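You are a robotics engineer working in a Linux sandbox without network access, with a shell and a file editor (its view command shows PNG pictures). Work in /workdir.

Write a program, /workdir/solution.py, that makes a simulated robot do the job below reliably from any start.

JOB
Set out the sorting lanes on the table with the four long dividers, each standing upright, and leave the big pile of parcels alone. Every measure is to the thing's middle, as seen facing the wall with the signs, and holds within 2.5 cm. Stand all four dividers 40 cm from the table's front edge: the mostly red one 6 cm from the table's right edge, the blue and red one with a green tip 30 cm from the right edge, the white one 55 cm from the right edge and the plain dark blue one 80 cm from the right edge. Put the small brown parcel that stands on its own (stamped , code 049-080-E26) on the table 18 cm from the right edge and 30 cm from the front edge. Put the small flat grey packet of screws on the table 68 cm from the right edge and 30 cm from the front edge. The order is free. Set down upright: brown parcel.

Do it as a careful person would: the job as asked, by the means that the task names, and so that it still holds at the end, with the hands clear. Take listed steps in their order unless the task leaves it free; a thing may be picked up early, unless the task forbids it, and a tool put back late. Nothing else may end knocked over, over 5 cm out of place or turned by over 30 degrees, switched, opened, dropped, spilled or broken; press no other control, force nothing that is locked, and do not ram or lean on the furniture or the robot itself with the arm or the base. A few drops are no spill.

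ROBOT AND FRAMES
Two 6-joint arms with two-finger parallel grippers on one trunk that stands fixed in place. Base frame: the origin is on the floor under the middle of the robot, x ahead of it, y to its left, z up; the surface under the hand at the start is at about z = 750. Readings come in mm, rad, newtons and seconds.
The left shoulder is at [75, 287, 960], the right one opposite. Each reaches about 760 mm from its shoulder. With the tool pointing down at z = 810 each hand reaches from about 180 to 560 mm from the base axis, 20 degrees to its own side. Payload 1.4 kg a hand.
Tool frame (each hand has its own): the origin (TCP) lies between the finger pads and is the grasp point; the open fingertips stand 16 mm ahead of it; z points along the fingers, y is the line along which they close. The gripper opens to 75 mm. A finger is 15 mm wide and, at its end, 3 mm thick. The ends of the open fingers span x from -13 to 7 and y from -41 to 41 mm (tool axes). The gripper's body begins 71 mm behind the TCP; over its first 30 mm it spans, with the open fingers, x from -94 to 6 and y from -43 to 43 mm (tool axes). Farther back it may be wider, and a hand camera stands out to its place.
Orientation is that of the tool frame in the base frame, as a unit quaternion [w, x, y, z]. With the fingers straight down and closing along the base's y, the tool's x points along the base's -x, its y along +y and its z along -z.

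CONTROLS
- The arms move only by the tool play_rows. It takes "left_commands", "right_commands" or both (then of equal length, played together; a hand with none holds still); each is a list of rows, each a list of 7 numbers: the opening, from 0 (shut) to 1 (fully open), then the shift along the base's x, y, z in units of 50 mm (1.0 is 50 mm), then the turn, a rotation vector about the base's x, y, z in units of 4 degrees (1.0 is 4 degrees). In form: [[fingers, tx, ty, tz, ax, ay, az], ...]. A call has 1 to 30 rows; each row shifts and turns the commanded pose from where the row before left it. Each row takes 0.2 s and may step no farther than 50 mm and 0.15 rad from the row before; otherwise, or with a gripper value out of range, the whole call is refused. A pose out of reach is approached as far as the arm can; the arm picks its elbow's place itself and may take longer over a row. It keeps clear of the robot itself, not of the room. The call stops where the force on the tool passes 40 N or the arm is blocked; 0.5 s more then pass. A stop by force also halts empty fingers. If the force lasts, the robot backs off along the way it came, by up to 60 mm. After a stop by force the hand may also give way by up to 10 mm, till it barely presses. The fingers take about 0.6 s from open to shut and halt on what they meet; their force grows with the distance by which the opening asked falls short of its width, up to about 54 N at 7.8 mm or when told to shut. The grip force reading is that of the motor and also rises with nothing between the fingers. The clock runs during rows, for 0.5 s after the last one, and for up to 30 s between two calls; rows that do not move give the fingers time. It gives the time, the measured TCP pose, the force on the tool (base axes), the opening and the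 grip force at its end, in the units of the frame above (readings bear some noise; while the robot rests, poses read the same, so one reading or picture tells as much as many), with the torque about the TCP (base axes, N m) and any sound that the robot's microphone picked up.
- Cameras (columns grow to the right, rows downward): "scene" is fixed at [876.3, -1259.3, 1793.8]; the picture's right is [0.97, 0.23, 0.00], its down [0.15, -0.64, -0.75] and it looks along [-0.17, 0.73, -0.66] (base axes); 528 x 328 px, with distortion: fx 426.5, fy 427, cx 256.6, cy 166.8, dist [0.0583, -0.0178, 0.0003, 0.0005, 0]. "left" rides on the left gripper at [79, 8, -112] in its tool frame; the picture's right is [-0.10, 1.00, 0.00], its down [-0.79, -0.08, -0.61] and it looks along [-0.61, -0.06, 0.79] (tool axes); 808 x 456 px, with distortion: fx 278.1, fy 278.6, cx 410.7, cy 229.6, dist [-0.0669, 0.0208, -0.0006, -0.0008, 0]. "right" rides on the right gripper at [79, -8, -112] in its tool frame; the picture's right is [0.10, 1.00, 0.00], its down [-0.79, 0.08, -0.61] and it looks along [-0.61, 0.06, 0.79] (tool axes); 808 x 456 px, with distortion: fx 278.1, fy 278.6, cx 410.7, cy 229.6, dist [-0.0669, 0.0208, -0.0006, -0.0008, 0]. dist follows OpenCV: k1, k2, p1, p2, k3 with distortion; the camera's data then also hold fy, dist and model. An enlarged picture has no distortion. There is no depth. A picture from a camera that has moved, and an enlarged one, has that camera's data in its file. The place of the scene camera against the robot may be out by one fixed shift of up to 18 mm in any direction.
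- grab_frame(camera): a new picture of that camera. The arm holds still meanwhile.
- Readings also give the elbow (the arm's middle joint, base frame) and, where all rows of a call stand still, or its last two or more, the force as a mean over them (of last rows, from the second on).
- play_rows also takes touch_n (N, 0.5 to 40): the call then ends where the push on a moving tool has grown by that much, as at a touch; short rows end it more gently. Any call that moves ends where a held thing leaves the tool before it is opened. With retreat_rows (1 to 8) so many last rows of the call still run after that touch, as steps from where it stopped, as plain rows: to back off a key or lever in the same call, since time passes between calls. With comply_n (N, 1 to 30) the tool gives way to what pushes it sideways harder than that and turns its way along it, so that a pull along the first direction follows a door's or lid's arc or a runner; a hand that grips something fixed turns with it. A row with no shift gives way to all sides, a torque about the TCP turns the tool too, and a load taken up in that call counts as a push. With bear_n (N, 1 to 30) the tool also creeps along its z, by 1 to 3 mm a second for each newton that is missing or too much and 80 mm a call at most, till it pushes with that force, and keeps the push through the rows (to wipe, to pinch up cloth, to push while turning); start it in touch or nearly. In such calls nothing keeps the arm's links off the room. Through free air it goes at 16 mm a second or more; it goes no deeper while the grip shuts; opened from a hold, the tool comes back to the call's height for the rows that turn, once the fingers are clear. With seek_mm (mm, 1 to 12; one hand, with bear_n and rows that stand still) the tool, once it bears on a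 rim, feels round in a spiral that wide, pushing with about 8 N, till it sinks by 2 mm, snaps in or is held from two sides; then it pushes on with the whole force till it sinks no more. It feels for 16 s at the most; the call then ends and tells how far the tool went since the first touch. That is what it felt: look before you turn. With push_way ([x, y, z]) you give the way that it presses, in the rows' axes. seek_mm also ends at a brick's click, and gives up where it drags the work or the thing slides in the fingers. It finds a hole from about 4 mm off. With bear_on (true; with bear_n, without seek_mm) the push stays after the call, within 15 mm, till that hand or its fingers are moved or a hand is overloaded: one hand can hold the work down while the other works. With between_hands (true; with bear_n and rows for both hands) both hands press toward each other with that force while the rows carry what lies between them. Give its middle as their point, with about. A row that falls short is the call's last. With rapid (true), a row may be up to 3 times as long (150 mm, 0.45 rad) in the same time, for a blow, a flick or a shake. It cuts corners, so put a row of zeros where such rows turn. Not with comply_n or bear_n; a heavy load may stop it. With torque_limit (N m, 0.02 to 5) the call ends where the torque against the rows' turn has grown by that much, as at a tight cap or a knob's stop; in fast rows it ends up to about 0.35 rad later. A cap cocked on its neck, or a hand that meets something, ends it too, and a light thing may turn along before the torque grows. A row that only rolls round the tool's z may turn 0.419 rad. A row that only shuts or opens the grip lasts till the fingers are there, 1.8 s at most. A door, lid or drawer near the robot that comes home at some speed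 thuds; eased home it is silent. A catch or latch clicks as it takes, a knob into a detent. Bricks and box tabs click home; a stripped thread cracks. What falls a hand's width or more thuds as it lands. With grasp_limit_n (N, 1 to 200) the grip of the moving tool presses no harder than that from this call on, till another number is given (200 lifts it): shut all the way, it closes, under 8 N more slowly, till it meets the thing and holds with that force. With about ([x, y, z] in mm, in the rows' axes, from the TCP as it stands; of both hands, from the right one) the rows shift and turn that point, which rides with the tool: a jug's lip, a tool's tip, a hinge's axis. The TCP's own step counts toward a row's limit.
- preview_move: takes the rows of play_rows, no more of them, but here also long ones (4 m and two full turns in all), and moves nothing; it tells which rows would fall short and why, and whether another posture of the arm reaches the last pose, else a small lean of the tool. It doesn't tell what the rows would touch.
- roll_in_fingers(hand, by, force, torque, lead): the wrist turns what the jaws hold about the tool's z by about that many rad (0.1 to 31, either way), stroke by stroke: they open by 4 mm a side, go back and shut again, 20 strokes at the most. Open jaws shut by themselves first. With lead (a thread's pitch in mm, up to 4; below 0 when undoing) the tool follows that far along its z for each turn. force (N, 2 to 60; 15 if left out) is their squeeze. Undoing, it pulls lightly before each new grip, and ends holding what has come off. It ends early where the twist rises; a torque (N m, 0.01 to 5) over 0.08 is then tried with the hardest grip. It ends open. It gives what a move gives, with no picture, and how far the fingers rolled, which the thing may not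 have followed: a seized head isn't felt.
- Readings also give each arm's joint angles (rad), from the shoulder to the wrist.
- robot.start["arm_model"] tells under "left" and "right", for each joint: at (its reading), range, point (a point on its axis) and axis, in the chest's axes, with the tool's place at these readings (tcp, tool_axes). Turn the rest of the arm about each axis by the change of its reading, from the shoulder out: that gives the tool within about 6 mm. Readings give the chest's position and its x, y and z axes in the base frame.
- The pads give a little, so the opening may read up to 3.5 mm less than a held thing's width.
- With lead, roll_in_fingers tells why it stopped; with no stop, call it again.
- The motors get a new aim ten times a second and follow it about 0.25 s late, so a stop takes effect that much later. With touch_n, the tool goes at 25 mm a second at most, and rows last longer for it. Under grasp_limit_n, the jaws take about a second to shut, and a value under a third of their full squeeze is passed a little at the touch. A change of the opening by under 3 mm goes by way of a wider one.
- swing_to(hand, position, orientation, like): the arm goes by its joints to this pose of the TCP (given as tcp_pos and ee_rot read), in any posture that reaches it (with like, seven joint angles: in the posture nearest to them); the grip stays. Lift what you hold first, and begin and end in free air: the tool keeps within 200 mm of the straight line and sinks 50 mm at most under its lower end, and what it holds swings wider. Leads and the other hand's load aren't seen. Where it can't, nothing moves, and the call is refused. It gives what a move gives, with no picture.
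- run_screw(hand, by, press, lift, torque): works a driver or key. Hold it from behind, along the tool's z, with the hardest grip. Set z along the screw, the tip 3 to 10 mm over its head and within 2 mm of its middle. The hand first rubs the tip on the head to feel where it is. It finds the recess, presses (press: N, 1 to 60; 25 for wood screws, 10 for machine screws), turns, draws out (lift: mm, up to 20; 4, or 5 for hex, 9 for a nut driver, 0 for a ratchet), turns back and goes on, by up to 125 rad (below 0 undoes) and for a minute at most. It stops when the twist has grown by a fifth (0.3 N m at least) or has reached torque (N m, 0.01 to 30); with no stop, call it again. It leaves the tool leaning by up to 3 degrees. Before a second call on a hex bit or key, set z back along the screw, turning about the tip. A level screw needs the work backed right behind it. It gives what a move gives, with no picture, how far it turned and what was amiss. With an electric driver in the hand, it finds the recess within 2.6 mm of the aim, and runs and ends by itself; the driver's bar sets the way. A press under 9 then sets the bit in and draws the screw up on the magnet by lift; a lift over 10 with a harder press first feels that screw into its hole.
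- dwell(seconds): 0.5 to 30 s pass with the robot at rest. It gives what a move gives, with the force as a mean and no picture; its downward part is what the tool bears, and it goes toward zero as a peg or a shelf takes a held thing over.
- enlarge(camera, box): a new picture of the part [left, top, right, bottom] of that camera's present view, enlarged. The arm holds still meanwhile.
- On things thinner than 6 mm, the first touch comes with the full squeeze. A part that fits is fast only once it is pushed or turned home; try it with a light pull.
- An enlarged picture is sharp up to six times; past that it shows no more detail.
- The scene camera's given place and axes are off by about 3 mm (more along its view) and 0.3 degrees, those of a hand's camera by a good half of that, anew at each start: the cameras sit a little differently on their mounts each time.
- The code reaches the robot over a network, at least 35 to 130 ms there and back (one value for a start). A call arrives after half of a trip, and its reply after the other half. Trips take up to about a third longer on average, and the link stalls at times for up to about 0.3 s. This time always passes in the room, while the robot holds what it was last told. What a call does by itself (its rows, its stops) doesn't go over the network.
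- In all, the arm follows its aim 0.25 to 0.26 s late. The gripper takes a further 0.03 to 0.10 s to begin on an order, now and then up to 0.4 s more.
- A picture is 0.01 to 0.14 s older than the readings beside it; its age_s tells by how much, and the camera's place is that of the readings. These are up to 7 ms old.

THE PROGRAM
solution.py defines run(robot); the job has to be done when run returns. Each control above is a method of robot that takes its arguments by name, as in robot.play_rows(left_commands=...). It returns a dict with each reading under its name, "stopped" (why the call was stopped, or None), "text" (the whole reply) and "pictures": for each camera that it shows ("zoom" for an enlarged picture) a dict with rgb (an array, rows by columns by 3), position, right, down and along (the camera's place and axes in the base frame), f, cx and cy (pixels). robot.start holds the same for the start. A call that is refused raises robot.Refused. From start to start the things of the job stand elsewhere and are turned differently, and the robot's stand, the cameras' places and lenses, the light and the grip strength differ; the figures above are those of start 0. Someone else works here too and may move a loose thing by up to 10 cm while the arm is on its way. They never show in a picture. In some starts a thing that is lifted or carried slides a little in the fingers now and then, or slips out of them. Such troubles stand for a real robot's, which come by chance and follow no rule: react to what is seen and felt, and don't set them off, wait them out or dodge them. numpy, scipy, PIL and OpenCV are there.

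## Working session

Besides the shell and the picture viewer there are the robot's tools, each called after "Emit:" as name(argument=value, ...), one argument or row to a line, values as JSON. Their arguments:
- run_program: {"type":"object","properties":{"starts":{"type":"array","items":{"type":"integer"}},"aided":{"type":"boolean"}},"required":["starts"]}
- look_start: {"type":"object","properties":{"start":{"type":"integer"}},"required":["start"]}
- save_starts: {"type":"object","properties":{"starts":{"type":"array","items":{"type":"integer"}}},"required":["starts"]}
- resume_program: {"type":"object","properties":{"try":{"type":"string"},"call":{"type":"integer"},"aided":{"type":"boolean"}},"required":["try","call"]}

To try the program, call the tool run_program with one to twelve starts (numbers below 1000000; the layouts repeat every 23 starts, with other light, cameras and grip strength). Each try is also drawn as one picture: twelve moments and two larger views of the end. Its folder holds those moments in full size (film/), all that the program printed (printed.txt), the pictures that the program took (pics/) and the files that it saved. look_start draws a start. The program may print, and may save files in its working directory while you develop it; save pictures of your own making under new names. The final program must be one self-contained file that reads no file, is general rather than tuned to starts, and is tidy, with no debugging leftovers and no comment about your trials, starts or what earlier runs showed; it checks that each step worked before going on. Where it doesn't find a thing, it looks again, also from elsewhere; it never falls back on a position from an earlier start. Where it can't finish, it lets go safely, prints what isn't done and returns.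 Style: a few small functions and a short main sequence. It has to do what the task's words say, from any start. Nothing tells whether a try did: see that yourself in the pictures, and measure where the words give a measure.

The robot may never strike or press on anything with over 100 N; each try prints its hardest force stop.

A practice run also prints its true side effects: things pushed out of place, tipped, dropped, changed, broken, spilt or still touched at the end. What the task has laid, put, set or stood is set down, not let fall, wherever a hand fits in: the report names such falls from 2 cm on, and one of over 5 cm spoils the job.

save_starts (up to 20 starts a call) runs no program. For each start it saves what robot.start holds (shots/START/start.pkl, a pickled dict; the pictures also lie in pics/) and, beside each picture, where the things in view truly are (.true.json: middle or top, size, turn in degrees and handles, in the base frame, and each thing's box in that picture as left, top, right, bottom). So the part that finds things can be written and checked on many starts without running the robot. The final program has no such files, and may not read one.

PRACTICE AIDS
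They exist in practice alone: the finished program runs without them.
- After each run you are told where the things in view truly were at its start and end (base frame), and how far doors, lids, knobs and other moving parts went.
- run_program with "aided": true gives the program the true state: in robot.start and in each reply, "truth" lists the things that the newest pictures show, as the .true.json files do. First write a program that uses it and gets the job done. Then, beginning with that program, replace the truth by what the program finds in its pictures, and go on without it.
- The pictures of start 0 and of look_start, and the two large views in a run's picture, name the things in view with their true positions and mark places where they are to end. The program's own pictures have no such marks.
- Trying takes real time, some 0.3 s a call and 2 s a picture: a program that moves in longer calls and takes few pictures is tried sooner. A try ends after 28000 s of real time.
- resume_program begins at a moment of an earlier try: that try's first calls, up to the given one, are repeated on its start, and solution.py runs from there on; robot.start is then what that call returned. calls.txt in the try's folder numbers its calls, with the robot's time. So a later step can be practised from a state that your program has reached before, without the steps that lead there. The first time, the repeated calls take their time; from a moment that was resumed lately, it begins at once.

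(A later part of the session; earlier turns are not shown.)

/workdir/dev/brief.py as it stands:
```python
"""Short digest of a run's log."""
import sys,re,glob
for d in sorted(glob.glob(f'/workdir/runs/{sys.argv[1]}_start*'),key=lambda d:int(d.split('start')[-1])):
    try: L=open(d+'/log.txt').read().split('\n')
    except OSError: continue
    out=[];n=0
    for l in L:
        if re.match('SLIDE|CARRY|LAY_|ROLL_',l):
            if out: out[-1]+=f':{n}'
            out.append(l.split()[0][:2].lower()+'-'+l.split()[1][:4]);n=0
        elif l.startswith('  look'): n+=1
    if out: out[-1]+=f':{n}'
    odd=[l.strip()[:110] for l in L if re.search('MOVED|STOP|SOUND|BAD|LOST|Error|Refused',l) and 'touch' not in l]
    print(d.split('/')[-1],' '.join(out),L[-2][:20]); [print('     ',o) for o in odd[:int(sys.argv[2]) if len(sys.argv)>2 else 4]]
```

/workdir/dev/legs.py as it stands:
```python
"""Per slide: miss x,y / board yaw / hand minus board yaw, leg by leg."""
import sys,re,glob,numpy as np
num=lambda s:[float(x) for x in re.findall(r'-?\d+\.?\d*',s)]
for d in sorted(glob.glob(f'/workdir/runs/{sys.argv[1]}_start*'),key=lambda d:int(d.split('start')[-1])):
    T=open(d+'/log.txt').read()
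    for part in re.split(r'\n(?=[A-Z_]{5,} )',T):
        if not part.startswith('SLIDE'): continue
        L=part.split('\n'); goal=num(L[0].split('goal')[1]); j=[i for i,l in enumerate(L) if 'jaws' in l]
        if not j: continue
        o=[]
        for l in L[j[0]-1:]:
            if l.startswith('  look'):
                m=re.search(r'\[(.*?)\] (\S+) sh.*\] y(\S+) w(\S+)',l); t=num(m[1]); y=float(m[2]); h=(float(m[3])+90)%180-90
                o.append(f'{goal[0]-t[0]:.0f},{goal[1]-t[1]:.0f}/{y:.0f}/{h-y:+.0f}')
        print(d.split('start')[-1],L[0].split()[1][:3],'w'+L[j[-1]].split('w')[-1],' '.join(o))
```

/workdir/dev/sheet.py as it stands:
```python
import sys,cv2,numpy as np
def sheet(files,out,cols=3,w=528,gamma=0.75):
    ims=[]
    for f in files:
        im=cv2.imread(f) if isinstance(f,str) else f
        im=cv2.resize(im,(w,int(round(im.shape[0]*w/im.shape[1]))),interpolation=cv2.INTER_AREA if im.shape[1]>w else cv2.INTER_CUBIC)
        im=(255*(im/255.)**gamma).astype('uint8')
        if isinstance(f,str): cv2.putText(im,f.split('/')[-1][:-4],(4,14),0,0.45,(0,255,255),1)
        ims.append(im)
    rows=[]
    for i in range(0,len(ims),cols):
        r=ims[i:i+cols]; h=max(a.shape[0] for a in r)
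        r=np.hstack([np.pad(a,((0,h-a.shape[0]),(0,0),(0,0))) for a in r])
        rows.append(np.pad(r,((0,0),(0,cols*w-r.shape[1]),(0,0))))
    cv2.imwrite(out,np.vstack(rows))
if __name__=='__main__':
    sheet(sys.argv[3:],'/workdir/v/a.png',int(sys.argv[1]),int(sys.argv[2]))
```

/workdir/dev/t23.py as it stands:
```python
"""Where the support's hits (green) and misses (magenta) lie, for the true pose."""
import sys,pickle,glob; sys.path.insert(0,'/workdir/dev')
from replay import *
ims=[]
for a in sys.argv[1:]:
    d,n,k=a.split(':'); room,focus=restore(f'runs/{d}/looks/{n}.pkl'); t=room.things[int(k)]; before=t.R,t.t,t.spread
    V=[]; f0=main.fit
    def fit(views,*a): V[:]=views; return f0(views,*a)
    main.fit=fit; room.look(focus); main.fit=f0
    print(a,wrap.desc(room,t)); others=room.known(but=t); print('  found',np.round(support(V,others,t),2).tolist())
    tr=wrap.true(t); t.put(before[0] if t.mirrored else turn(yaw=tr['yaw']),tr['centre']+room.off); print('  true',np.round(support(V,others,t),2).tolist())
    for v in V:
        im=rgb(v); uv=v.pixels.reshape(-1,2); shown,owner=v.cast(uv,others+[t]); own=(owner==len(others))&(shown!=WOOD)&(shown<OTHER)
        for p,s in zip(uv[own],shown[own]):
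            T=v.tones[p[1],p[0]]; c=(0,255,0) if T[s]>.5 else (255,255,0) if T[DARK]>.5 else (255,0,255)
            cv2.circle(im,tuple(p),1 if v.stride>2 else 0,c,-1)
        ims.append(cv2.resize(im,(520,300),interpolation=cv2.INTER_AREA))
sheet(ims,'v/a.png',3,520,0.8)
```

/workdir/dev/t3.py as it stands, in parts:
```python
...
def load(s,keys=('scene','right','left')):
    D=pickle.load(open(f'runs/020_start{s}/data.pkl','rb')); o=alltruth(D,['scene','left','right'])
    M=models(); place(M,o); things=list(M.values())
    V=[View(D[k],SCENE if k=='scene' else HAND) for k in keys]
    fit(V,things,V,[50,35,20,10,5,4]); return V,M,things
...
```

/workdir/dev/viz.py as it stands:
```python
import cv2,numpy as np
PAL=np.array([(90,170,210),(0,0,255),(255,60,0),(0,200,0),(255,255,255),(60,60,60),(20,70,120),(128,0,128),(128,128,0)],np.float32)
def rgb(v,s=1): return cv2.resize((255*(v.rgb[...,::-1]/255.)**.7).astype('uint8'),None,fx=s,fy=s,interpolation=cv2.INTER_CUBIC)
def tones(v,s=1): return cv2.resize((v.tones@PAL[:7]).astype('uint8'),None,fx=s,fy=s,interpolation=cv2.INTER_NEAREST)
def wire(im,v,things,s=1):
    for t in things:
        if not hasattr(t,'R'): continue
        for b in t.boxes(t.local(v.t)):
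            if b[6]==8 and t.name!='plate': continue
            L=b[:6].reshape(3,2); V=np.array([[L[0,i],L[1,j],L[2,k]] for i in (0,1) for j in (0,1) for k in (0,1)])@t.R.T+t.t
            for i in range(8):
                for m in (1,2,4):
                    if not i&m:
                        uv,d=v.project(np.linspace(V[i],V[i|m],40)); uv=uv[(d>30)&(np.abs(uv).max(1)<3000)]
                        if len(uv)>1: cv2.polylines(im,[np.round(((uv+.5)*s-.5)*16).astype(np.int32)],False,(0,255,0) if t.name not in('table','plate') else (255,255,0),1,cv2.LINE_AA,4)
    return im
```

Emit:
run_program(
  starts=[13,14,15,16,17,18,20,22,27,42,44,58],
  aided=true,
)

```text
start 13: the program ran to its end; ended at 346 s after 306 calls; force stops 0; side effects: none; picture: runs/035_start13/film.png
truly, at the start (base frame, mm): divider middle [706.0, -244.0, 786.0], turned -90.0 degrees; sorting table top [845.0, 50.0, 750.0], turned -90.0 degrees; parcel middle [400.0, -160.0, 790.0], turned 0.0 degrees; green-tipped divider middle [538.0, -70.0, 786.0], turned -90.0 degrees; divider middle [534.0, 240.0, 786.0], turned -90.0 degrees; screw packet middle [501.0, 358.0, 758.0], turned -36.0 degrees; divider middle [538.0, 485.0, 786.0], turned -90.0 degrees
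truly, at the end (base frame, mm): divider middle [618.0, -402.0, 786.0], turned -90.0 degrees; sorting table top [845.0, 50.0, 750.0], turned -90.0 degrees; parcel middle [525.0, -282.0, 790.0], turned 0.0 degrees; green-tipped divider middle [615.0, -163.0, 786.0], turned -92.0 degrees; divider middle [619.0, 86.0, 786.0], turned -91.0 degrees; screw packet middle [518.0, 220.0, 758.0], turned 0.0 degrees; divider middle [618.0, 337.0, 786.0], turned -91.0 degrees

start 14: the program ran to its end; ended at 325 s after 301 calls; force stops 0; side effects: none; picture: runs/035_start14/film.png
truly, at the start (base frame, mm): divider middle [657.0, -265.0, 786.0], turned -90.0 degrees; sorting table top [795.0, 50.0, 750.0], turned -90.0 degrees; parcel middle [350.0, -160.0, 790.0], turned 0.0 degrees; green-tipped divider middle [668.0, 46.0, 786.0], turned -90.0 degrees; divider middle [695.0, 253.0, 786.0], turned -90.0 degrees; screw packet middle [513.0, 372.0, 758.0], turned -93.0 degrees; divider middle [678.0, 528.0, 786.0], turned -90.0 degrees
truly, at the end (base frame, mm): divider middle [571.0, -402.0, 786.0], turned -90.0 degrees; sorting table top [795.0, 50.0, 750.0], turned -90.0 degrees; parcel middle [472.0, -281.0, 790.0], turned -1.0 degrees; green-tipped divider middle [570.0, -164.0, 786.0], turned -91.0 degrees; divider middle [573.0, 88.0, 786.0], turned -89.0 degrees; screw packet middle [469.0, 217.0, 758.0], turned 180.0 degrees; divider middle [570.0, 336.0, 786.0], turned -90.0 degrees

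start 15: the program ran to its end; ended at 367 s after 338 calls; force stops 0; side effects: none; picture: runs/035_start15/film.png
truly, at the start (base frame, mm): divider middle [648.0, -337.0, 786.0], turned -90.0 degrees; sorting table top [845.0, 50.0, 750.0], turned -90.0 degrees; parcel middle [400.0, -160.0, 790.0], turned 0.0 degrees; green-tipped divider middle [569.0, 6.0, 786.0], turned -90.0 degrees; divider middle [641.0, 172.0, 786.0], turned -90.0 degrees; screw packet middle [334.0, 312.0, 758.0], turned 101.0 degrees; divider middle [543.0, 419.0, 786.0], turned -90.0 degrees
truly, at the end (base frame, mm): divider middle [616.0, -403.0, 786.0], turned -92.0 degrees; sorting table top [845.0, 50.0, 750.0], turned -90.0 degrees; parcel middle [520.0, -274.0, 790.0], turned -1.0 degrees; green-tipped divider middle [616.0, -161.0, 786.0], turned -91.0 degrees; divider middle [624.0, 84.0, 786.0], turned -91.0 degrees; screw packet middle [517.0, 216.0, 758.0], turned -180.0 degrees; divider middle [622.0, 344.0, 786.0], turned -89.0 degrees

start 16: the program ran to its end; ended at 580 s after 520 calls; force stops 0; side effects: none; picture: runs/035_start16/film.png
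truly, at the start (base frame, mm): divider middle [668.0, -333.0, 786.0], turned -90.0 degrees; sorting table top [795.0, 0.0, 750.0], turned -90.0 degrees; parcel middle [350.0, -210.0, 790.0], turned 0.0 degrees; green-tipped divider middle [571.0, -21.0, 786.0], turned -90.0 degrees; divider middle [659.0, 168.0, 786.0], turned -90.0 degrees; screw packet middle [455.0, 326.0, 758.0], turned 17.0 degrees; divider middle [648.0, 453.0, 786.0], turned -90.0 degrees
truly, at the end (base frame, mm): divider middle [571.0, -451.0, 786.0], turned -90.0 degrees; parcel middle [473.0, -334.0, 790.0], turned 1.0 degrees; green-tipped divider middle [570.0, -213.0, 786.0], turned -90.0 degrees; divider middle [571.0, 40.0, 786.0], turned -91.0 degrees; screw packet middle [455.0, 326.0, 758.0], turned 17.0 degrees; divider middle [648.0, 453.0, 786.0], turned -90.0 degrees
Not done: the packet is not at its place.
Not done: the blue divider is not at its place.

start 17: the program ran to its end; ended at 361 s after 343 calls; force stops 0; side effects: none; picture: runs/035_start17/film.png
truly, at the start (base frame, mm): divider middle [570.0, -348.0, 786.0], turned -90.0 degrees; sorting table top [795.0, 50.0, 750.0], turned -90.0 degrees; parcel middle [350.0, -160.0, 790.0], turned 0.0 degrees; green-tipped divider middle [668.0, -4.0, 786.0], turned -90.0 degrees; divider middle [585.0, 165.0, 786.0], turned -90.0 degrees; screw packet middle [345.0, 317.0, 758.0], turned -32.0 degrees; divider middle [540.0, 455.0, 786.0], turned -90.0 degrees
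truly, at the end (base frame, mm): divider middle [570.0, -405.0, 786.0], turned -91.0 degrees; sorting table top [795.0, 50.0, 750.0], turned -90.0 degrees; parcel middle [470.0, -269.0, 790.0], turned 1.0 degrees; green-tipped divider middle [567.0, -162.0, 786.0], turned -91.0 degrees; divider middle [569.0, 93.0, 786.0], turned -89.0 degrees; screw packet middle [469.0, 222.0, 758.0], turned 0.0 degrees; divider middle [567.0, 339.0, 786.0], turned -91.0 degrees

start 18: the program ran to its end; ended at 289 s after 262 calls; force stops 0; side effects: none; picture: runs/035_start18/film.png
truly, at the start (base frame, mm): divider middle [620.0, -364.0, 786.0], turned -90.0 degrees; sorting table top [845.0, 0.0, 750.0], turned -90.0 degrees; parcel middle [400.0, -210.0, 790.0], turned 0.0 degrees; green-tipped divider middle [550.0, -74.0, 786.0], turned -90.0 degrees; divider middle [684.0, 157.0, 786.0], turned -90.0 degrees; screw packet middle [347.0, 276.0, 758.0], turned -47.0 degrees; divider middle [580.0, 447.0, 786.0], turned -90.0 degrees
truly, at the end (base frame, mm): divider middle [618.0, -453.0, 786.0], turned -91.0 degrees; sorting table top [845.0, 0.0, 750.0], turned -90.0 degrees; parcel middle [517.0, -330.0, 790.0], turned -3.0 degrees; green-tipped divider middle [621.0, -211.0, 786.0], turned -91.0 degrees; divider middle [621.0, 39.0, 786.0], turned -90.0 degrees; screw packet middle [520.0, 175.0, 758.0], turned 0.0 degrees; divider middle [621.0, 286.0, 786.0], turned -91.0 degrees

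start 20: the program ran to its end; ended at 303 s after 269 calls; force stops 0; side effects: none; picture: runs/035_start20/film.png
truly, at the start (base frame, mm): divider middle [555.0, -340.0, 786.0], turned -90.0 degrees; sorting table top [745.0, -50.0, 750.0], turned -90.0 degrees; parcel middle [300.0, -260.0, 790.0], turned 0.0 degrees; green-tipped divider middle [654.0, -93.0, 786.0], turned -90.0 degrees; divider middle [670.0, 71.0, 786.0], turned -90.0 degrees; screw packet middle [494.0, 252.0, 758.0], turned -107.0 degrees; divider middle [548.0, 406.0, 786.0], turned -90.0 degrees
truly, at the end (base frame, mm): divider middle [532.0, -501.0, 786.0], turned -91.0 degrees; sorting table top [745.0, -50.0, 750.0], turned -90.0 degrees; parcel middle [422.0, -372.0, 790.0], turned -2.0 degrees; green-tipped divider middle [531.0, -257.0, 786.0], turned -91.0 degrees; divider middle [532.0, -10.0, 786.0], turned -90.0 degrees; screw packet middle [420.0, 117.0, 758.0], turned 179.0 degrees; divider middle [531.0, 241.0, 786.0], turned -90.0 degrees

start 22: the program ran to its end; ended at 293 s after 261 calls; force stops 0; side effects: none; picture: runs/035_start22/film.png
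truly, at the start (base frame, mm): divider middle [675.0, -360.0, 786.0], turned -90.0 degrees; sorting table top [795.0, 0.0, 750.0], turned -90.0 degrees; parcel middle [350.0, -210.0, 790.0], turned 0.0 degrees; green-tipped divider middle [655.0, -141.0, 786.0], turned -90.0 degrees; divider middle [697.0, 189.0, 786.0], turned -90.0 degrees; screw packet middle [289.0, 322.0, 758.0], turned -86.0 degrees; divider middle [595.0, 419.0, 786.0], turned -90.0 degrees
truly, at the end (base frame, mm): divider middle [573.0, -454.0, 786.0], turned -92.0 degrees; parcel middle [478.0, -333.0, 790.0], turned 0.0 degrees; green-tipped divider middle [569.0, -215.0, 786.0], turned -91.0 degrees; divider middle [570.0, 42.0, 786.0], turned -89.0 degrees; screw packet middle [474.0, 166.0, 758.0], turned 1.0 degrees; divider middle [570.0, 290.0, 786.0], turned -91.0 degrees

start 27: the program ran to its end; ended at 426 s after 358 calls; force stops 0; side effects: none; picture: runs/035_start27/film.png
truly, at the start (base frame, mm): divider middle [686.0, -418.0, 786.0], turned -90.0 degrees; sorting table top [795.0, -50.0, 750.0], turned -90.0 degrees; parcel middle [350.0, -260.0, 790.0], turned 0.0 degrees; green-tipped divider middle [628.0, -70.0, 786.0], turned -90.0 degrees; divider middle [652.0, 84.0, 786.0], turned -90.0 degrees; screw packet middle [432.0, 194.0, 758.0], turned 75.0 degrees; divider middle [291.0, 164.0, 801.0], turned -90.0 degrees
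truly, at the end (base frame, mm): divider middle [573.0, -501.0, 786.0], turned -89.0 degrees; sorting table top [795.0, -50.0, 750.0], turned -90.0 degrees; parcel middle [473.0, -379.0, 790.0], turned -1.0 degrees; green-tipped divider middle [569.0, -263.0, 786.0], turned -91.0 degrees; divider middle [568.0, -14.0, 786.0], turned -90.0 degrees; screw packet middle [469.0, 113.0, 758.0], turned 0.0 degrees; divider middle [569.0, 237.0, 786.0], turned -90.0 degrees

start 42: the program ran to its end; ended at 419 s after 345 calls; force stops 0; side effects: none; picture: runs/035_start42/film.png
truly, at the start (base frame, mm): divider middle [656.0, -307.0, 786.0], turned -92.0 degrees; sorting table top [795.0, 0.0, 750.0], turned -90.0 degrees; parcel middle [350.0, -210.0, 790.0], turned 0.0 degrees; green-tipped divider middle [595.0, 7.0, 786.0], turned -90.0 degrees; divider middle [443.0, 117.0, 761.0], turned -180.0 degrees; screw packet middle [385.0, 269.0, 758.0], turned -69.0 degrees; divider middle [606.0, 422.0, 786.0], turned -90.0 degrees
truly, at the end (base frame, mm): divider middle [573.0, -452.0, 786.0], turned -91.0 degrees; sorting table top [795.0, 0.0, 750.0], turned -90.0 degrees; parcel middle [472.0, -324.0, 790.0], turned 0.0 degrees; green-tipped divider middle [569.0, -206.0, 786.0], turned -90.0 degrees; divider middle [568.0, 44.0, 786.0], turned -90.0 degrees; screw packet middle [468.0, 170.0, 758.0], turned 1.0 degrees; divider middle [570.0, 291.0, 786.0], turned -90.0 degrees

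start 44: the program ran to its end; ended at 404 s after 365 calls; force stops 0; side effects: none; picture: runs/035_start44/film.png
truly, at the start (base frame, mm): divider middle [695.0, -366.0, 786.0], turned -90.0 degrees; sorting table top [795.0, 0.0, 750.0], turned -90.0 degrees; parcel middle [350.0, -210.0, 790.0], turned 0.0 degrees; green-tipped divider middle [541.0, -38.0, 786.0], turned -90.0 degrees; divider middle [598.0, 191.0, 771.0], turned -63.0 degrees; screw packet middle [528.0, 289.0, 758.0], turned -171.0 degrees; divider middle [476.0, 484.0, 786.0], turned -90.0 degrees
truly, at the end (base frame, mm): divider middle [571.0, -451.0, 786.0], turned -91.0 degrees; parcel middle [475.0, -332.0, 790.0], turned -1.0 degrees; green-tipped divider middle [571.0, -215.0, 786.0], turned -91.0 degrees; divider middle [569.0, 36.0, 786.0], turned -88.0 degrees; screw packet middle [473.0, 172.0, 758.0], turned -180.0 degrees; divider middle [568.0, 288.0, 786.0], turned -91.0 degrees

start 58: the program ran to its end; ended at 516 s after 460 calls; force stops 0; side effects: none; picture: runs/035_start58/film.png
truly, at the start (base frame, mm): divider middle [433.0, -239.0, 759.0], turned 0.0 degrees; sorting table top [845.0, 50.0, 750.0], turned -90.0 degrees; parcel middle [400.0, -159.0, 790.0], turned -1.0 degrees; green-tipped divider middle [545.0, -11.0, 786.0], turned -90.0 degrees; divider middle [554.0, 211.0, 786.0], turned -90.0 degrees; screw packet middle [493.0, 342.0, 758.0], turned -27.0 degrees; divider middle [701.0, 506.0, 786.0], turned -90.0 degrees
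truly, at the end (base frame, mm): divider middle [621.0, -396.0, 786.0], turned -89.0 degrees; parcel middle [521.0, -279.0, 790.0], turned -1.0 degrees; green-tipped divider middle [618.0, -159.0, 786.0], turned -92.0 degrees; divider middle [618.0, 89.0, 786.0], turned -90.0 degrees; screw packet middle [518.0, 219.0, 758.0], turned 0.0 degrees; divider middle [619.0, 342.0, 786.0], turned -89.0 degrees
```

```bash
cd /workdir; python3 dev/brief.py 035 5; grep -A22 -m1 "CARRY packet" runs/035_start16/log.txt | cut -c1-170;  grep -A5 -m1 "SLIDE blue" runs/035_start16/log.txt | cut -c1-170
```

```text
035_start13 sl-red:6 ca-parc:3 sl-gree:6 sl-whit:6 ca-pack:3 sl-blue:12 done 884s
      STOP 294 stopped in row 2 (left hand): the held thing left the tool; the commanded pose is now the measured on
035_start14 sl-red:6 ca-parc:3 sl-gree:7 sl-whit:7 ca-pack:3 sl-blue:9 done 812s
035_start15 sl-red:6 ca-parc:3 sl-gree:6 sl-whit:5 ca-pack:3 sl-blue:10 sl-blue:4 done 919s
      MOVED [ 516. -276.  790.] parce [ 540. -275.  790.] -0.9 sh0.41 e[20.  1. -0.] ey0.1 tilt0
      look#222 gre[ 2. -1.]LOST red[1. 1.]LOST blu[ 77. -78.] whi[-6.  3.] par[ 1. -8.]LOST pac[4. 9.]LOST
      STOP 281 stopped in row 4 (left hand): the held thing left the tool; the commanded pose is now the measured on
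      STOP 290 stopped in row 3 (left hand): the held thing left the tool; the commanded pose is now the measured on
      look#297 gre[ 2. -1.]LOST red[1. 1.]LOST blu[-29.  -4.] whi[-5.  2.] par[ 0. -8.]LOST pac[4. 9.]LOST
035_start16 sl-red:6 ca-parc:3 sl-gree:6 sl-whit:6 ca-pack:7 ca-pack:7 ca-pack:7 ca-pack:7 ca-pack:7 ca-pack:7 ca-pack:7 ca-pack:7 done 1329s
      BAD packe [804. 480. 758.] -9.1 sh0.70 e[346. 154.  -0.] ey-26.1 tilt0
      BAD packe [804. 480. 758.] -9.8 sh0.69 e[346. 154.  -0.] ey-26.8 tilt0
      BAD packe [804. 480. 758.] -9.8 sh0.69 e[346. 154.  -0.] ey-26.8 tilt0
      BAD packe [804. 480. 758.] -9.9 sh0.70 e[346. 154.  -0.] ey-26.9 tilt0
      BAD packe [804. 480. 758.] -10.0 sh0.70 e[346. 154.  -0.] ey-27.0 tilt0
035_start17 sl-red:12 ca-parc:3 sl-gree:7 sl-whit:12 ca-pack:3 sl-blue:6 done 893s
      STOP 239 stopped in row 2 (left hand): the held thing left the tool; the commanded pose is now the measured on
      STOP 244 stopped in row 1 (left hand): the held thing left the tool; the commanded pose is now the measured on
      STOP 249 stopped in row 4 (left hand): the held thing left the tool; the commanded pose is now the measured on
035_start18 sl-red:5 ca-parc:3 sl-gree:6 sl-whit:5 ca-pack:3 sl-blue:6 done 681s
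035_start20 sl-red:6 ca-parc:3 sl-gree:6 sl-whit:6 ca-pack:3 sl-blue:6 done 815s
035_start22 sl-red:5 ca-parc:3 sl-gree:5 sl-whit:7 ca-pack:3 sl-blue:5 done 716s
035_start27 sl-red:6 ca-parc:3 la-blue:4 sl-gree:6 sl-whit:5 ca-pack:3 ro-blue:3 sl-blue:7 done 954s
      BAD packe [425. 204. 758.] -16.8 sh0.54 e[-6. 14. -0.] ey88.2 tilt0
      BAD packe [425. 203. 758.] -16.7 sh0.54 e[-6. 14. -0.] ey88.3 tilt0
      BAD packe [425. 203. 758.] -17.0 sh0.53 e[-6. 14. -0.] ey88.0 tilt0
035_start42 sl-red:6 ca-parc:3 sl-gree:7 la-whit:4 ro-whit:3 sl-whit:4 ca-pack:3 sl-blue:5 done 916s
035_start44 sl-red:6 ca-parc:3 sl-gree:6 la-whit:4 ro-whit:3 sl-whit:4 ca-pack:3 sl-blue:9 done 932s
035_start58 ca-parc:3 la-red:4 ro-red:3 sl-red:8 ca-parc:3 sl-gree:7 sl-whit:5 ca-pack:3 ca-pack:3 ca-pack:3 sl-blue:7 done 1151s
      STOP 363 stopped in row 11 (left hand): the held thing left the tool; the commanded pose is now the measured o
CARRY packet goal [472. 169. 758.] [472. 169. 758.]
  look#198 packe [804. 480. 758.] -9.8 sh0.70 e[346. 154.  -0.] ey-26.8 tilt0 | r [ 268.7 -262.6 1010.7] y-0.1 w74.6
  look#203 packe [804. 480. 758.] -9.9 sh0.70 e[346. 154.  -0.] ey-26.9 tilt0 | r [ 268.5 -262.6 1010.6] y-0.1 w74.6
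  look#208 packe [804. 480. 758.] -9.9 sh0.70 e[346. 154.  -0.] ey-26.9 tilt0 | r [ 268.6 -262.5 1010.6] y-0.0 w74.6
  look#213 packe [804. 480. 758.] -9.9 sh0.70 e[346. 154.  -0.] ey-26.9 tilt0 | r [ 268.5 -262.4 1010.5] y-0.0 w74.6
  look#218 packe [804. 480. 758.] -10.3 sh0.70 e[346. 154.  -0.] ey-27.3 tilt0 | r [ 268.7 -262.5 1010.6] y-0.0 w74.6
  look#223 packe [804. 480. 758.] -9.8 sh0.70 e[346. 154.  -0.] ey-26.8 tilt0 | r [ 268.6 -262.5 1010.5] y-0.0 w74.6
  look#228 packe [804. 480. 758.] -10.0 sh0.70 e[346. 154.  -0.] ey-27.0 tilt0 | r [ 268.6 -262.5 1010.6] y-0.0 w74.6
look#233 gre[-0.  2.] red[ 1. -0.] blu[ -79. -163.] whi[-2.  0.] par[-1.  3.] pac[-332. -311.]
   BAD packe [804. 480. 758.] -10.0 sh0.70 e[346. 154.  -0.] ey-27.0 tilt0
CARRY packet goal [472. 169. 758.] [472. 169. 758.]
  look#239 packe [804. 480. 758.] -9.7 sh0.69 e[346. 154.  -0.] ey-26.7 tilt0 | r [ 268.5 -262.2 1008.7] y-0.1 w74.6
  look#244 packe [804. 480. 758.] -9.8 sh0.69 e[346. 154.  -0.] ey-26.8 tilt0 | l [ 274.3  265.  1001.2] y-7.5 w75.0
  look#249 packe [804. 480. 758.] -10.0 sh0.69 e[346. 154.  -0.] ey-27.0 tilt0 | l [ 282.3  267.7 1000.1] y-8.5 w75.0
  look#254 packe [804. 480. 758.] -9.9 sh0.69 e[346. 154.  -0.] ey-26.9 tilt0 | l [283.9 270.2 997.9] y-9.3 w75.0
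  look#259 packe [804. 480. 758.] -9.8 sh0.69 e[346. 154.  -0.] ey-26.8 tilt0 | l [286.9 272.2 995.8] y-9.6 w75.0
  look#264 packe [804. 480. 758.] -9.8 sh0.69 e[346. 154.  -0.] ey-26.8 tilt0 | l [292.  276.4 998.6] y-9.6 w75.0
  look#269 packe [804. 480. 758.] -10.0 sh0.69 e[346. 154.  -0.] ey-27.0 tilt0 | l [292.4 288.3 991.8] y-10.1 w75.0
look#274 gre[-0.  2.] red[ 1. -0.] blu[ -79. -163.] whi[-2.  0.] par[-1.  3.] pac[-332. -311.]
   BAD packe [804. 480. 758.] -9.8 sh0.69 e[346. 154.  -0.] ey-26.8 tilt0
CARRY packet goal [472. 169. 758.] [472. 169. 758.]
  look#280 packe [804. 480. 758.] -9.9 sh0.70 e[346. 154.  -0.] ey-26.9 tilt0 | r [ 269.4 -259.6 1008. ] y-0.2 w74.6
  look#285 packe [804. 480. 758.] -9.9 sh0.70 e[346. 154.  -0.] ey-26.9 tilt0 | l [ 270.2  261.7 1003.8] y-7.3 w75.0
```

```bash
cd /workdir && sed -n 1,9p runs/035_start16/log.txt | cut -c1-130; echo; grep -A22 -m1 "SLIDE blue" runs/035_start15/log.txt | cut -c1-150; echo;  grep -A30 -m1 "CARRY packet" runs/035_start58/log.txt | grep -v "look#.* | " | cut -c1-150; python3 dev/legs.py 035 | awk 'NF>8' | cut -c1-220; n=$(ls runs/035_start16/looks | head -1); python3 dev/t23.py 035_start16:${n%.pkl}:5 035_start15:222:0
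```

```text
survey table [ 175. -512.  750.] 0.26 off [3. 0. 0.]
   green [574. -21. 786.] 0.1 sh0.92 e[ 1. -0.  0.] ey0.1 tilt0
   red d [ 671. -333.  786.] 0.1 sh0.76 e[0. 0. 0.] ey0.1 tilt0
   blue  [650. 453. 786.] 0.1 sh0.53 e[-1. -0. -0.] ey0.1 tilt0
   white [662. 168. 786.] 0.1 sh0.90 e[-0.  0.  0.] ey0.1 tilt0
   parce [ 352. -211.  790.] 2.2 sh0.67 e[-1. -1. -0.] ey2.2 tilt0
   packe [805. 480. 758.] -1.2 sh0.71 e[347. 154.  -0.] ey-18.2 tilt0
look#14 gre[  -1. -189.] red[ -96. -117.] blu[ -79. -163.] whi[ -89. -128.] par[ 122. -119.] pac[-332. -311.]
   BAD packe [804. 480. 758.] -9.1 sh0.70 e[346. 154.  -0.] ey-26.1 tilt0

SLIDE blue divider goal [621. 337. 786.]
  look#234 blue  [544. 415. 786.] -0.3 sh0.71 e[ 0. -1. -0.] ey-0.3 tilt0 | l [423.7 414.5 893. ] y-1.3 w30.7
  look#238 blue  [544. 415. 786.] -0.3 sh0.71 e[ 0. -1. -0.] ey-0.3 tilt0 | l [421.2 429.7 850. ] y0.5 w30.7
  look#245 blue  [544. 415. 786.] -0.2 sh0.79 e[ 1. -1. -0.] ey-0.2 tilt0 | l [423.7 418.5 878. ] y-0.1 w30.7
  look#249 blue  [544. 415. 786.] -0.2 sh0.78 e[ 0. -1. -0.] ey-0.2 tilt0 | l [424.2 416.4 849.5] y-0.3 w30.7
    move#253 [424. 416. 792.] err [1. 0. 9.] T F [0. 0. 2.] w30.7
  look#260 blue  [544. 416. 786.] -0.4 sh0.76 e[ 0. -0. -0.] ey-0.4 tilt0 | l [424.7 411.6 788.6] y-0.6 w30.7
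    jaws 7.0 -> l [425.7 411.5 791.4] y-0.4 w7.3
    jaws 7.0 -> l [425.7 411.4 791.4] y-0.4 w6.5
  look#269 blue  [555. 418. 786.] -0.1 sh0.79 e[ 0.  1. -2.] ey-0.1 tilt3 | l [435.  417.5 795.4] y4.9 w6.8
  look#274 blue  [575. 352. 786.] -5.3 sh0.53 e[ 1. -5. -1.] ey-0.3 tilt10 | l [478.8 362.9 793.8] y-6.5 w6.8
  look#279 blue  [574. 348. 786.] -4.9 sh0.76 e[-1. -4. -1.] ey0.1 tilt8 | l [488.8 357.7 789. ] y3.2 w7.8
      STOP 281 stopped in row 4 (left hand): the held thing left the tool; the commanded pose is now the measured one
  look#284 blue  [611. 331. 786.] 1.9 sh0.59 e[ 1. -1.  0.] ey-0.1 tilt0 | l [541.7 330.8 790.6] y4.4 w6.8
  look#289 blue  [622. 334. 786.] -0.1 sh0.67 e[ 1. -2. -3.] ey-1.1 tilt9 | l [554.4 332.3 799.1] y-6.5 w7.3
      STOP 290 stopped in row 3 (left hand): the held thing left the tool; the commanded pose is now the measured one
look#297 gre[ 2. -1.]LOST red[1. 1.]LOST blu[-29.  -4.] whi[-5.  2.] par[ 0. -8.]LOST pac[4. 9.]LOST
   BAD blue  [650. 341. 786.] 0.3 sh0.75 e[28. -2.  0.] ey0.3 tilt0
look#302 gre[ 2. -2.] red[3. 2.] par[-0. -9.] pac[6. 5.]
SLIDE blue divider goal [621. 337. 786.]
  look#308 blue  [623. 341. 786.] 0.2 sh0.81 e[ 0. -1.  0.] ey0.2 tilt0 | l [530.4 344.3 900.8] y0.7 w30.2
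  look#313 blue  [623. 342. 786.] 0.3 sh0.80 e[ 0. -1.  0.] ey0.3 tilt0 | l [502.5 344.2 875.1] y0.3 w30.2
  look#318 blue  [623. 342. 786.] 0.2 sh0.80 e[ 0. -1.  0.] ey0.2 tilt0 | l [502.  341.3 855.4] y0.1 w30.2

CARRY packet goal [519. 217. 758.] [519. 217. 758.]
    move#323 [495. 341. 773.] err [5. 1. 8.] T F [0. 0. 1.] w74.6
    move#328 [495. 342. 752.] err [ 1. -0. 12.] T F [2. 2. 8.] w74.6
    jaws 0 -> l [496.3 341.5 764.6] y-28.0 w59.3
look#339 gre[ 2. -1.] red[ 1. -5.] blu[ -84. -167.] whi[0. 0.] par[ 1. -1.] pac[  35. -122.]
CARRY packet goal [519. 217. 758.] [519. 217. 758.]
    move#352 [485. 340. 773.] err [1. 0. 1.] T F [-1. -1.  2.] w74.9
      STOP 357 touch
    move#357 [485. 341. 751.] err [-0. -1. 14.] T F [1. 1. 1.] w74.9
    move#358 [485. 341. 751.] err [ 2.  0. 14.] T F [-3. -0.  6.] w74.9
    jaws 0 -> l [488.4 340.6 764.9] y-28.0 w59.3
      STOP 363 stopped in row 11 (left hand): the held thing left the tool; the commanded pose is now the measured one
look#370 gre[ 2. -1.] red[ 1. -5.] blu[ -84. -167.] whi[0. 0.] par[ 1. -1.] pac[ 10. -49.]
CARRY packet goal [519. 217. 758.] [519. 217. 758.]
    move#387 [510. 266. 773.] err [ 1. -0.  2.] T F [1. 0. 2.] w74.9
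      STOP 394 touch
    move#394 [513. 267. 753.] err [ 4. -1. 12.] T F [-0. -0. -1.] w74.9
    move#395 [513. 267. 753.] err [ 3. -1. 12.] T F [ 6. -1.  6.] w74.9
    jaws 0 -> l [516.6 265.9 764.6] y-17.4 w59.3
look#410 gre[ 2. -1.] red[ 1. -5.] blu[ -84. -167.] whi[0. 0.] par[ 1. -1.] pac[ 2. -0.]
SLIDE blue divider goal [620. 336. 786.]
13 blu w6.1 81,-145/-0/+0 69,-149/0/+3 47,-80/-1/-4 31,-16/-2/-3 2,3/-2/-3 2,5/-2/+5 2,4/-2/+6 1,-4/3/+3 -1,-4/3/-7 -1,2/-1/-5
14 blu w6.5 -110,-190/-0/+0 -107,-117/-1/-5 -107,-42/-1/-5 -42,-15/-2/-4 -2,1/-3/-4 -2,8/-1/+5 -2,3/0/+5
15 blu w6.5 77,-79/-0/-0 66,-81/-0/+5 46,-15/-5/-1 47,-11/-5/+8 10,6/2/+3 -1,3/-0/-6
17 red w7.6 -1,-52/-0/-0 1,3/-4/-1 0,-10/4/-0 0,-6/4/-7 -1,11/-5/+0 -1,-9/3/-0 -1,-6/4/-6 -1,10/-5/+0 -2,6/-5/+7 -2,2/-2/+7
17 whi w7.3 -16,-75/-0/-0 -2,2/-6/+0 0,7/-4/+7 0,-8/5/-0 -2,8/-4/+1 -2,6/-4/+7 -1,-10/4/-0 -1,-8/5/-8 -1,-6/4/-8 0,-2/1/-8
44 blu w6.6 92,-197/-0/-0 40,-215/1/+4 17,-222/-1/-5 17,-155/-1/-5 9,-86/-1/-5 2,-17/-1/-5 1,0/-1/-5
58 red w6.5 2,-211/0/+0 1,-139/-1/-4 2,-68/-1/-5 2,8/-2/-5 1,5/-1/+6 1,-5/1/+5
035_start16:014:5 packe [804. 480. 758.] -9.1 sh0.70 e[346. 154.  -0.] ey-26.1 tilt0
  found [5.79, 0.69]
  true [6.72, 0.72]
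035_start15:222:0 green [ 616. -162.  786.] -1.5 sh0.34 LOST e[-0.  1.  0.] ey-0.5 tilt0
  found [4.31, 0.34]
  true [4.46, 0.35]
```

View /workdir/v/a.png

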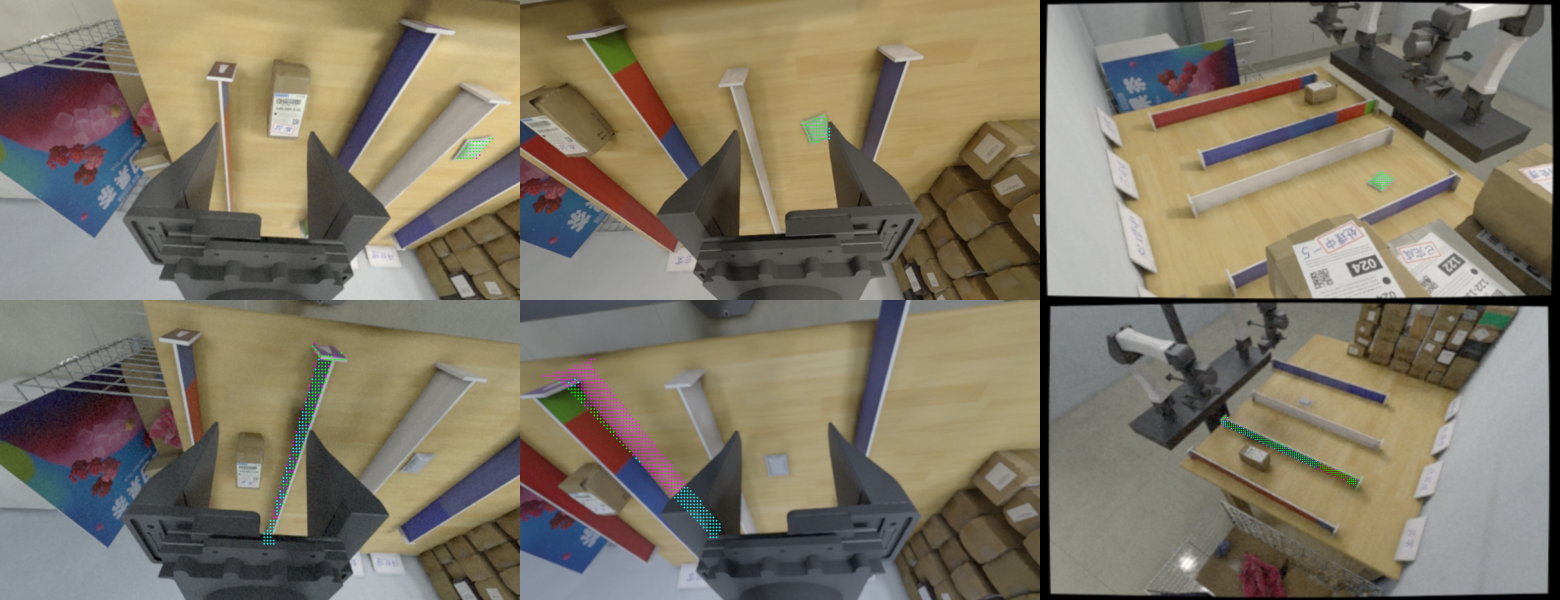

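```bash
cd /workdir && cat > dev/t25.py <<'EOF'
import sys,pickle,glob; sys.path.insert(0,'/workdir/dev')
from main import *
np.set_printoptions(precision=1,suppress=True,linewidth=200)
k=int(sys.argv[2]); lo,hi=map(int,sys.argv[3:5])
for f in sorted(glob.glob(f'runs/{sys.argv[1]}/looks/*.pkl')):
    n=int(f[-7:-4]); D=pickle.load(open(f,'rb')); h=D['after']['hands'][k]
    if lo<=n<=hi or n<20: print(n,'*' if len(D['focus'])>1 else ' ',h['t'].round(),'lean',Rotation.from_matrix(h['lean']).as_rotvec(degrees=True),'shift',h['shift'],'roll',np.degrees(h['R'][2,1]).round(1))
EOF
python3 dev/t25.py 035_start15 1 160 330; echo;  python3 dev/t25.py 035_start17 0 0 85
```

```text
14 * [ 269.  258. 1008.] lean [ 0.6 -6.7  0.8] shift [ 1.7 -3.8  0.1] roll 0.5
164   [521. 172. 791.] lean [-0.4 -6.4  1. ] shift [-2.7 -5.6  6.4] roll 0.1
175   [504. 107. 788.] lean [-1.1 -6.3  1.2] shift [-2.6 -6.   5.9] roll -0.9
180   [492.  85. 787.] lean [-1.4 -6.2  1.2] shift [-2.7 -7.9  5.3] roll -0.9
188 * [ 277.  260. 1015.] lean [ 0.5 -6.8  0.8] shift [ 1.1 -3.3 -0.4] roll 1.1
195   [337. 315. 895.] lean [ 1.5 -6.5  0.7] shift [ 1.6  2.2 -0.3] roll -0.1
199   [336. 314. 837.] lean [ 1.5 -6.3  0.6] shift [2.  2.8 1.2] roll 0.3
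205   [335. 308. 774.] lean [ 1.1 -5.9  1. ] shift [ 3.3 -0.3  3.6] roll -0.9
222 * [ 277.  252. 1020.] lean [-0.4 -4.5 -0.9] shift [ 0.4 -6.3  1.2] roll -2.0
227 * [ 324.  120. 1024.] lean [-2.2 -6.2  1. ] shift [ 0.2 -9.2 -0.8] roll -2.2
234   [424. 415. 893.] lean [-1.9 -5.1  0.2] shift [ -1.9 -10.5  -3.5] roll 0.7
238   [421. 430. 850.] lean [-0.1 -7.2  1.5] shift [-4.   4.2 -6.5] roll 2.1
245   [424. 418. 878.] lean [ 0.2 -7.2  1.7] shift [-5.5  7.8 -5.4] roll 0.5
249   [424. 416. 849.] lean [-0.4 -7.4  1.8] shift [-5.5  7.4 -7.6] roll -0.6
260   [425. 412. 789.] lean [-1.6 -7.5  1.6] shift [-4.9  3.1 -8.5] roll -1.0
269   [435. 417. 795.] lean [-2.5 -7.6  1.3] shift [-5.9  7.3 -8.7] roll -1.0
274   [479. 363. 794.] lean [-3.8 -8.   1.5] shift [-4.6  3.7 -6.5] roll -0.5
279   [489. 358. 789.] lean [-5.5 -8.1  1.7] shift [ -7.6   5.3 -10.5] roll 0.9
284   [542. 331. 791.] lean [-6.4 -7.3  2.1] shift [-4.6  1.9 -8. ] roll -3.2
289   [554. 332. 799.] lean [-5.9 -8.4  0.9] shift [-4.2 -1.8 -5.4] roll 1.6
297 * [ 271.  269. 1012.] lean [-2.  -8.2 -0.4] shift [-4.4  5.7 -6.1] roll 3.3
302 * [ 302.  190. 1019.] lean [-1.4 -6.8  1. ] shift [ 0.8 -6.1 -6.5] roll 2.3
308   [530. 344. 901.] lean [ 1.3 -6.4  1.1] shift [-1.1 -1.2 -0.5] roll 2.7
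313   [502. 344. 875.] lean [ 1.5 -6.1  1.3] shift [-2.2  1.7  1.6] roll -0.1
318   [502. 341. 855.] lean [ 1.5 -6.2  1.4] shift [-2.2  2.4  3.1] roll 0.0
328   [502. 341. 792.] lean [ 1.8 -6.2  1.4] shift [-1.5  1.9  5.3] roll 0.4

14 * [ 272. -262. 1012.] lean [-0.9  4.6 -1.9] shift [-8.  -5.8 -2.8] roll -0.2
20   [ 445. -346.  890.] lean [ 1.1  4.6 -1.3] shift [-7.9  0.5 -7.6] roll 1.9
25   [ 440. -353.  850.] lean [ 1.4  4.5 -1.4] shift [-10.3   0.6  -8.7] roll 0.2
34   [ 441. -354.  792.] lean [ 1.1  4.4 -1.6] shift [-11.   -1.7  -8.2] roll -0.3
45   [ 441. -399.  795.] lean [ 1.8  4.2 -1.6] shift [-12.3   4.2  -8.3] roll 0.2
50   [ 441. -403.  793.] lean [ 2.1  4.2 -1.6] shift [-12.8   4.5  -8.8] roll 0.9
55   [ 442. -407.  792.] lean [ 2.1  4.2 -1.8] shift [-13.5   1.8  -8.9] roll -0.4
60   [ 440. -404.  791.] lean [ 1.9  4.1 -1.9] shift [-15.    2.2  -8. ] roll -0.4
65   [ 440. -401.  790.] lean [ 1.9  4.2 -1.8] shift [-14.6   4.3  -8.3] roll 0.5
70   [ 439. -405.  790.] lean [ 2.2  4.2 -1.8] shift [-15.2   1.9  -9. ] roll 0.2
75   [ 438. -404.  790.] lean [ 1.9  4.2 -2. ] shift [-15.9   2.2  -8.3] roll -0.4
80   [ 439. -401.  789.] lean [ 1.9  4.3 -1.8] shift [-15.4   4.3  -8.5] roll -0.0
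85   [ 437. -402.  789.] lean [ 1.9  4.2 -1.8] shift [-15.4   4.8  -8. ] roll 0.1
```

```bash
cd /workdir && python3 dev/replay.py runs/035_start15/looks/222.pkl 1 2>&1 | cut -c1-220 | head -8
```

```text
20 [(array([-0.,  2.,  0.]), [-0.1, 0.0, -0.2]), (array([ 2., -1., -1.]), [-1.8, 0.6, -0.0])] ['green [ 616. -162.  786.] -1.5 sh0.00 e[-0.  1.  0.] ey-0.5 tilt0']
10 [(array([-0.,  1.,  0.]), [-0.1, -0.0, -0.1]), (array([ 3., -0.,  0.]), [-1.8, -1.3, -2.8])] ['green [ 616. -162.  786.] -1.5 sh0.00 e[-0.  1.  0.] ey-0.5 tilt0']
5 [(array([-0.,  2.,  1.]), [-0.1, -0.0, -0.1]), (array([ 2.,  0., -0.]), [-1.6, -1.8, -3.3])] ['green [ 616. -162.  786.] -1.5 sh0.00 e[-0.  1.  0.] ey-0.5 tilt0']
10 [(array([0., 3., 2.]), [-0.2, -0.0, -0.1]), (array([-0., -1., -1.]), [-1.3, 1.6, -1.8])] ['green [ 616. -162.  786.] -1.5 sh0.34 LOST e[-0.  1.  0.] ey-0.5 tilt0']
5 [(array([0., 3., 1.]), [-0.2, -0.0, -0.1]), (array([ 0., -0., -0.]), [-1.4, 1.4, -1.9])] ['green [ 616. -162.  786.] -1.5 sh0.34 LOST e[-0.  1.  0.] ey-0.5 tilt0']
3 [(array([0., 3., 1.]), [-0.2, -0.0, -0.1]), (array([-0., -0., -0.]), [-1.4, 1.4, -1.9])] ['green [ 616. -162.  786.] -1.5 sh0.34 LOST e[-0.  1.  0.] ey-0.5 tilt0']
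green [ 616. -162.  786.] -1.5 sh0.34 LOST e[-0.  1.  0.] ey-0.5 tilt0
red d [ 615. -404.  786.] -1.9 sh0.27 LOST e[-2.  1.  0.] ey0.1 tilt0
```

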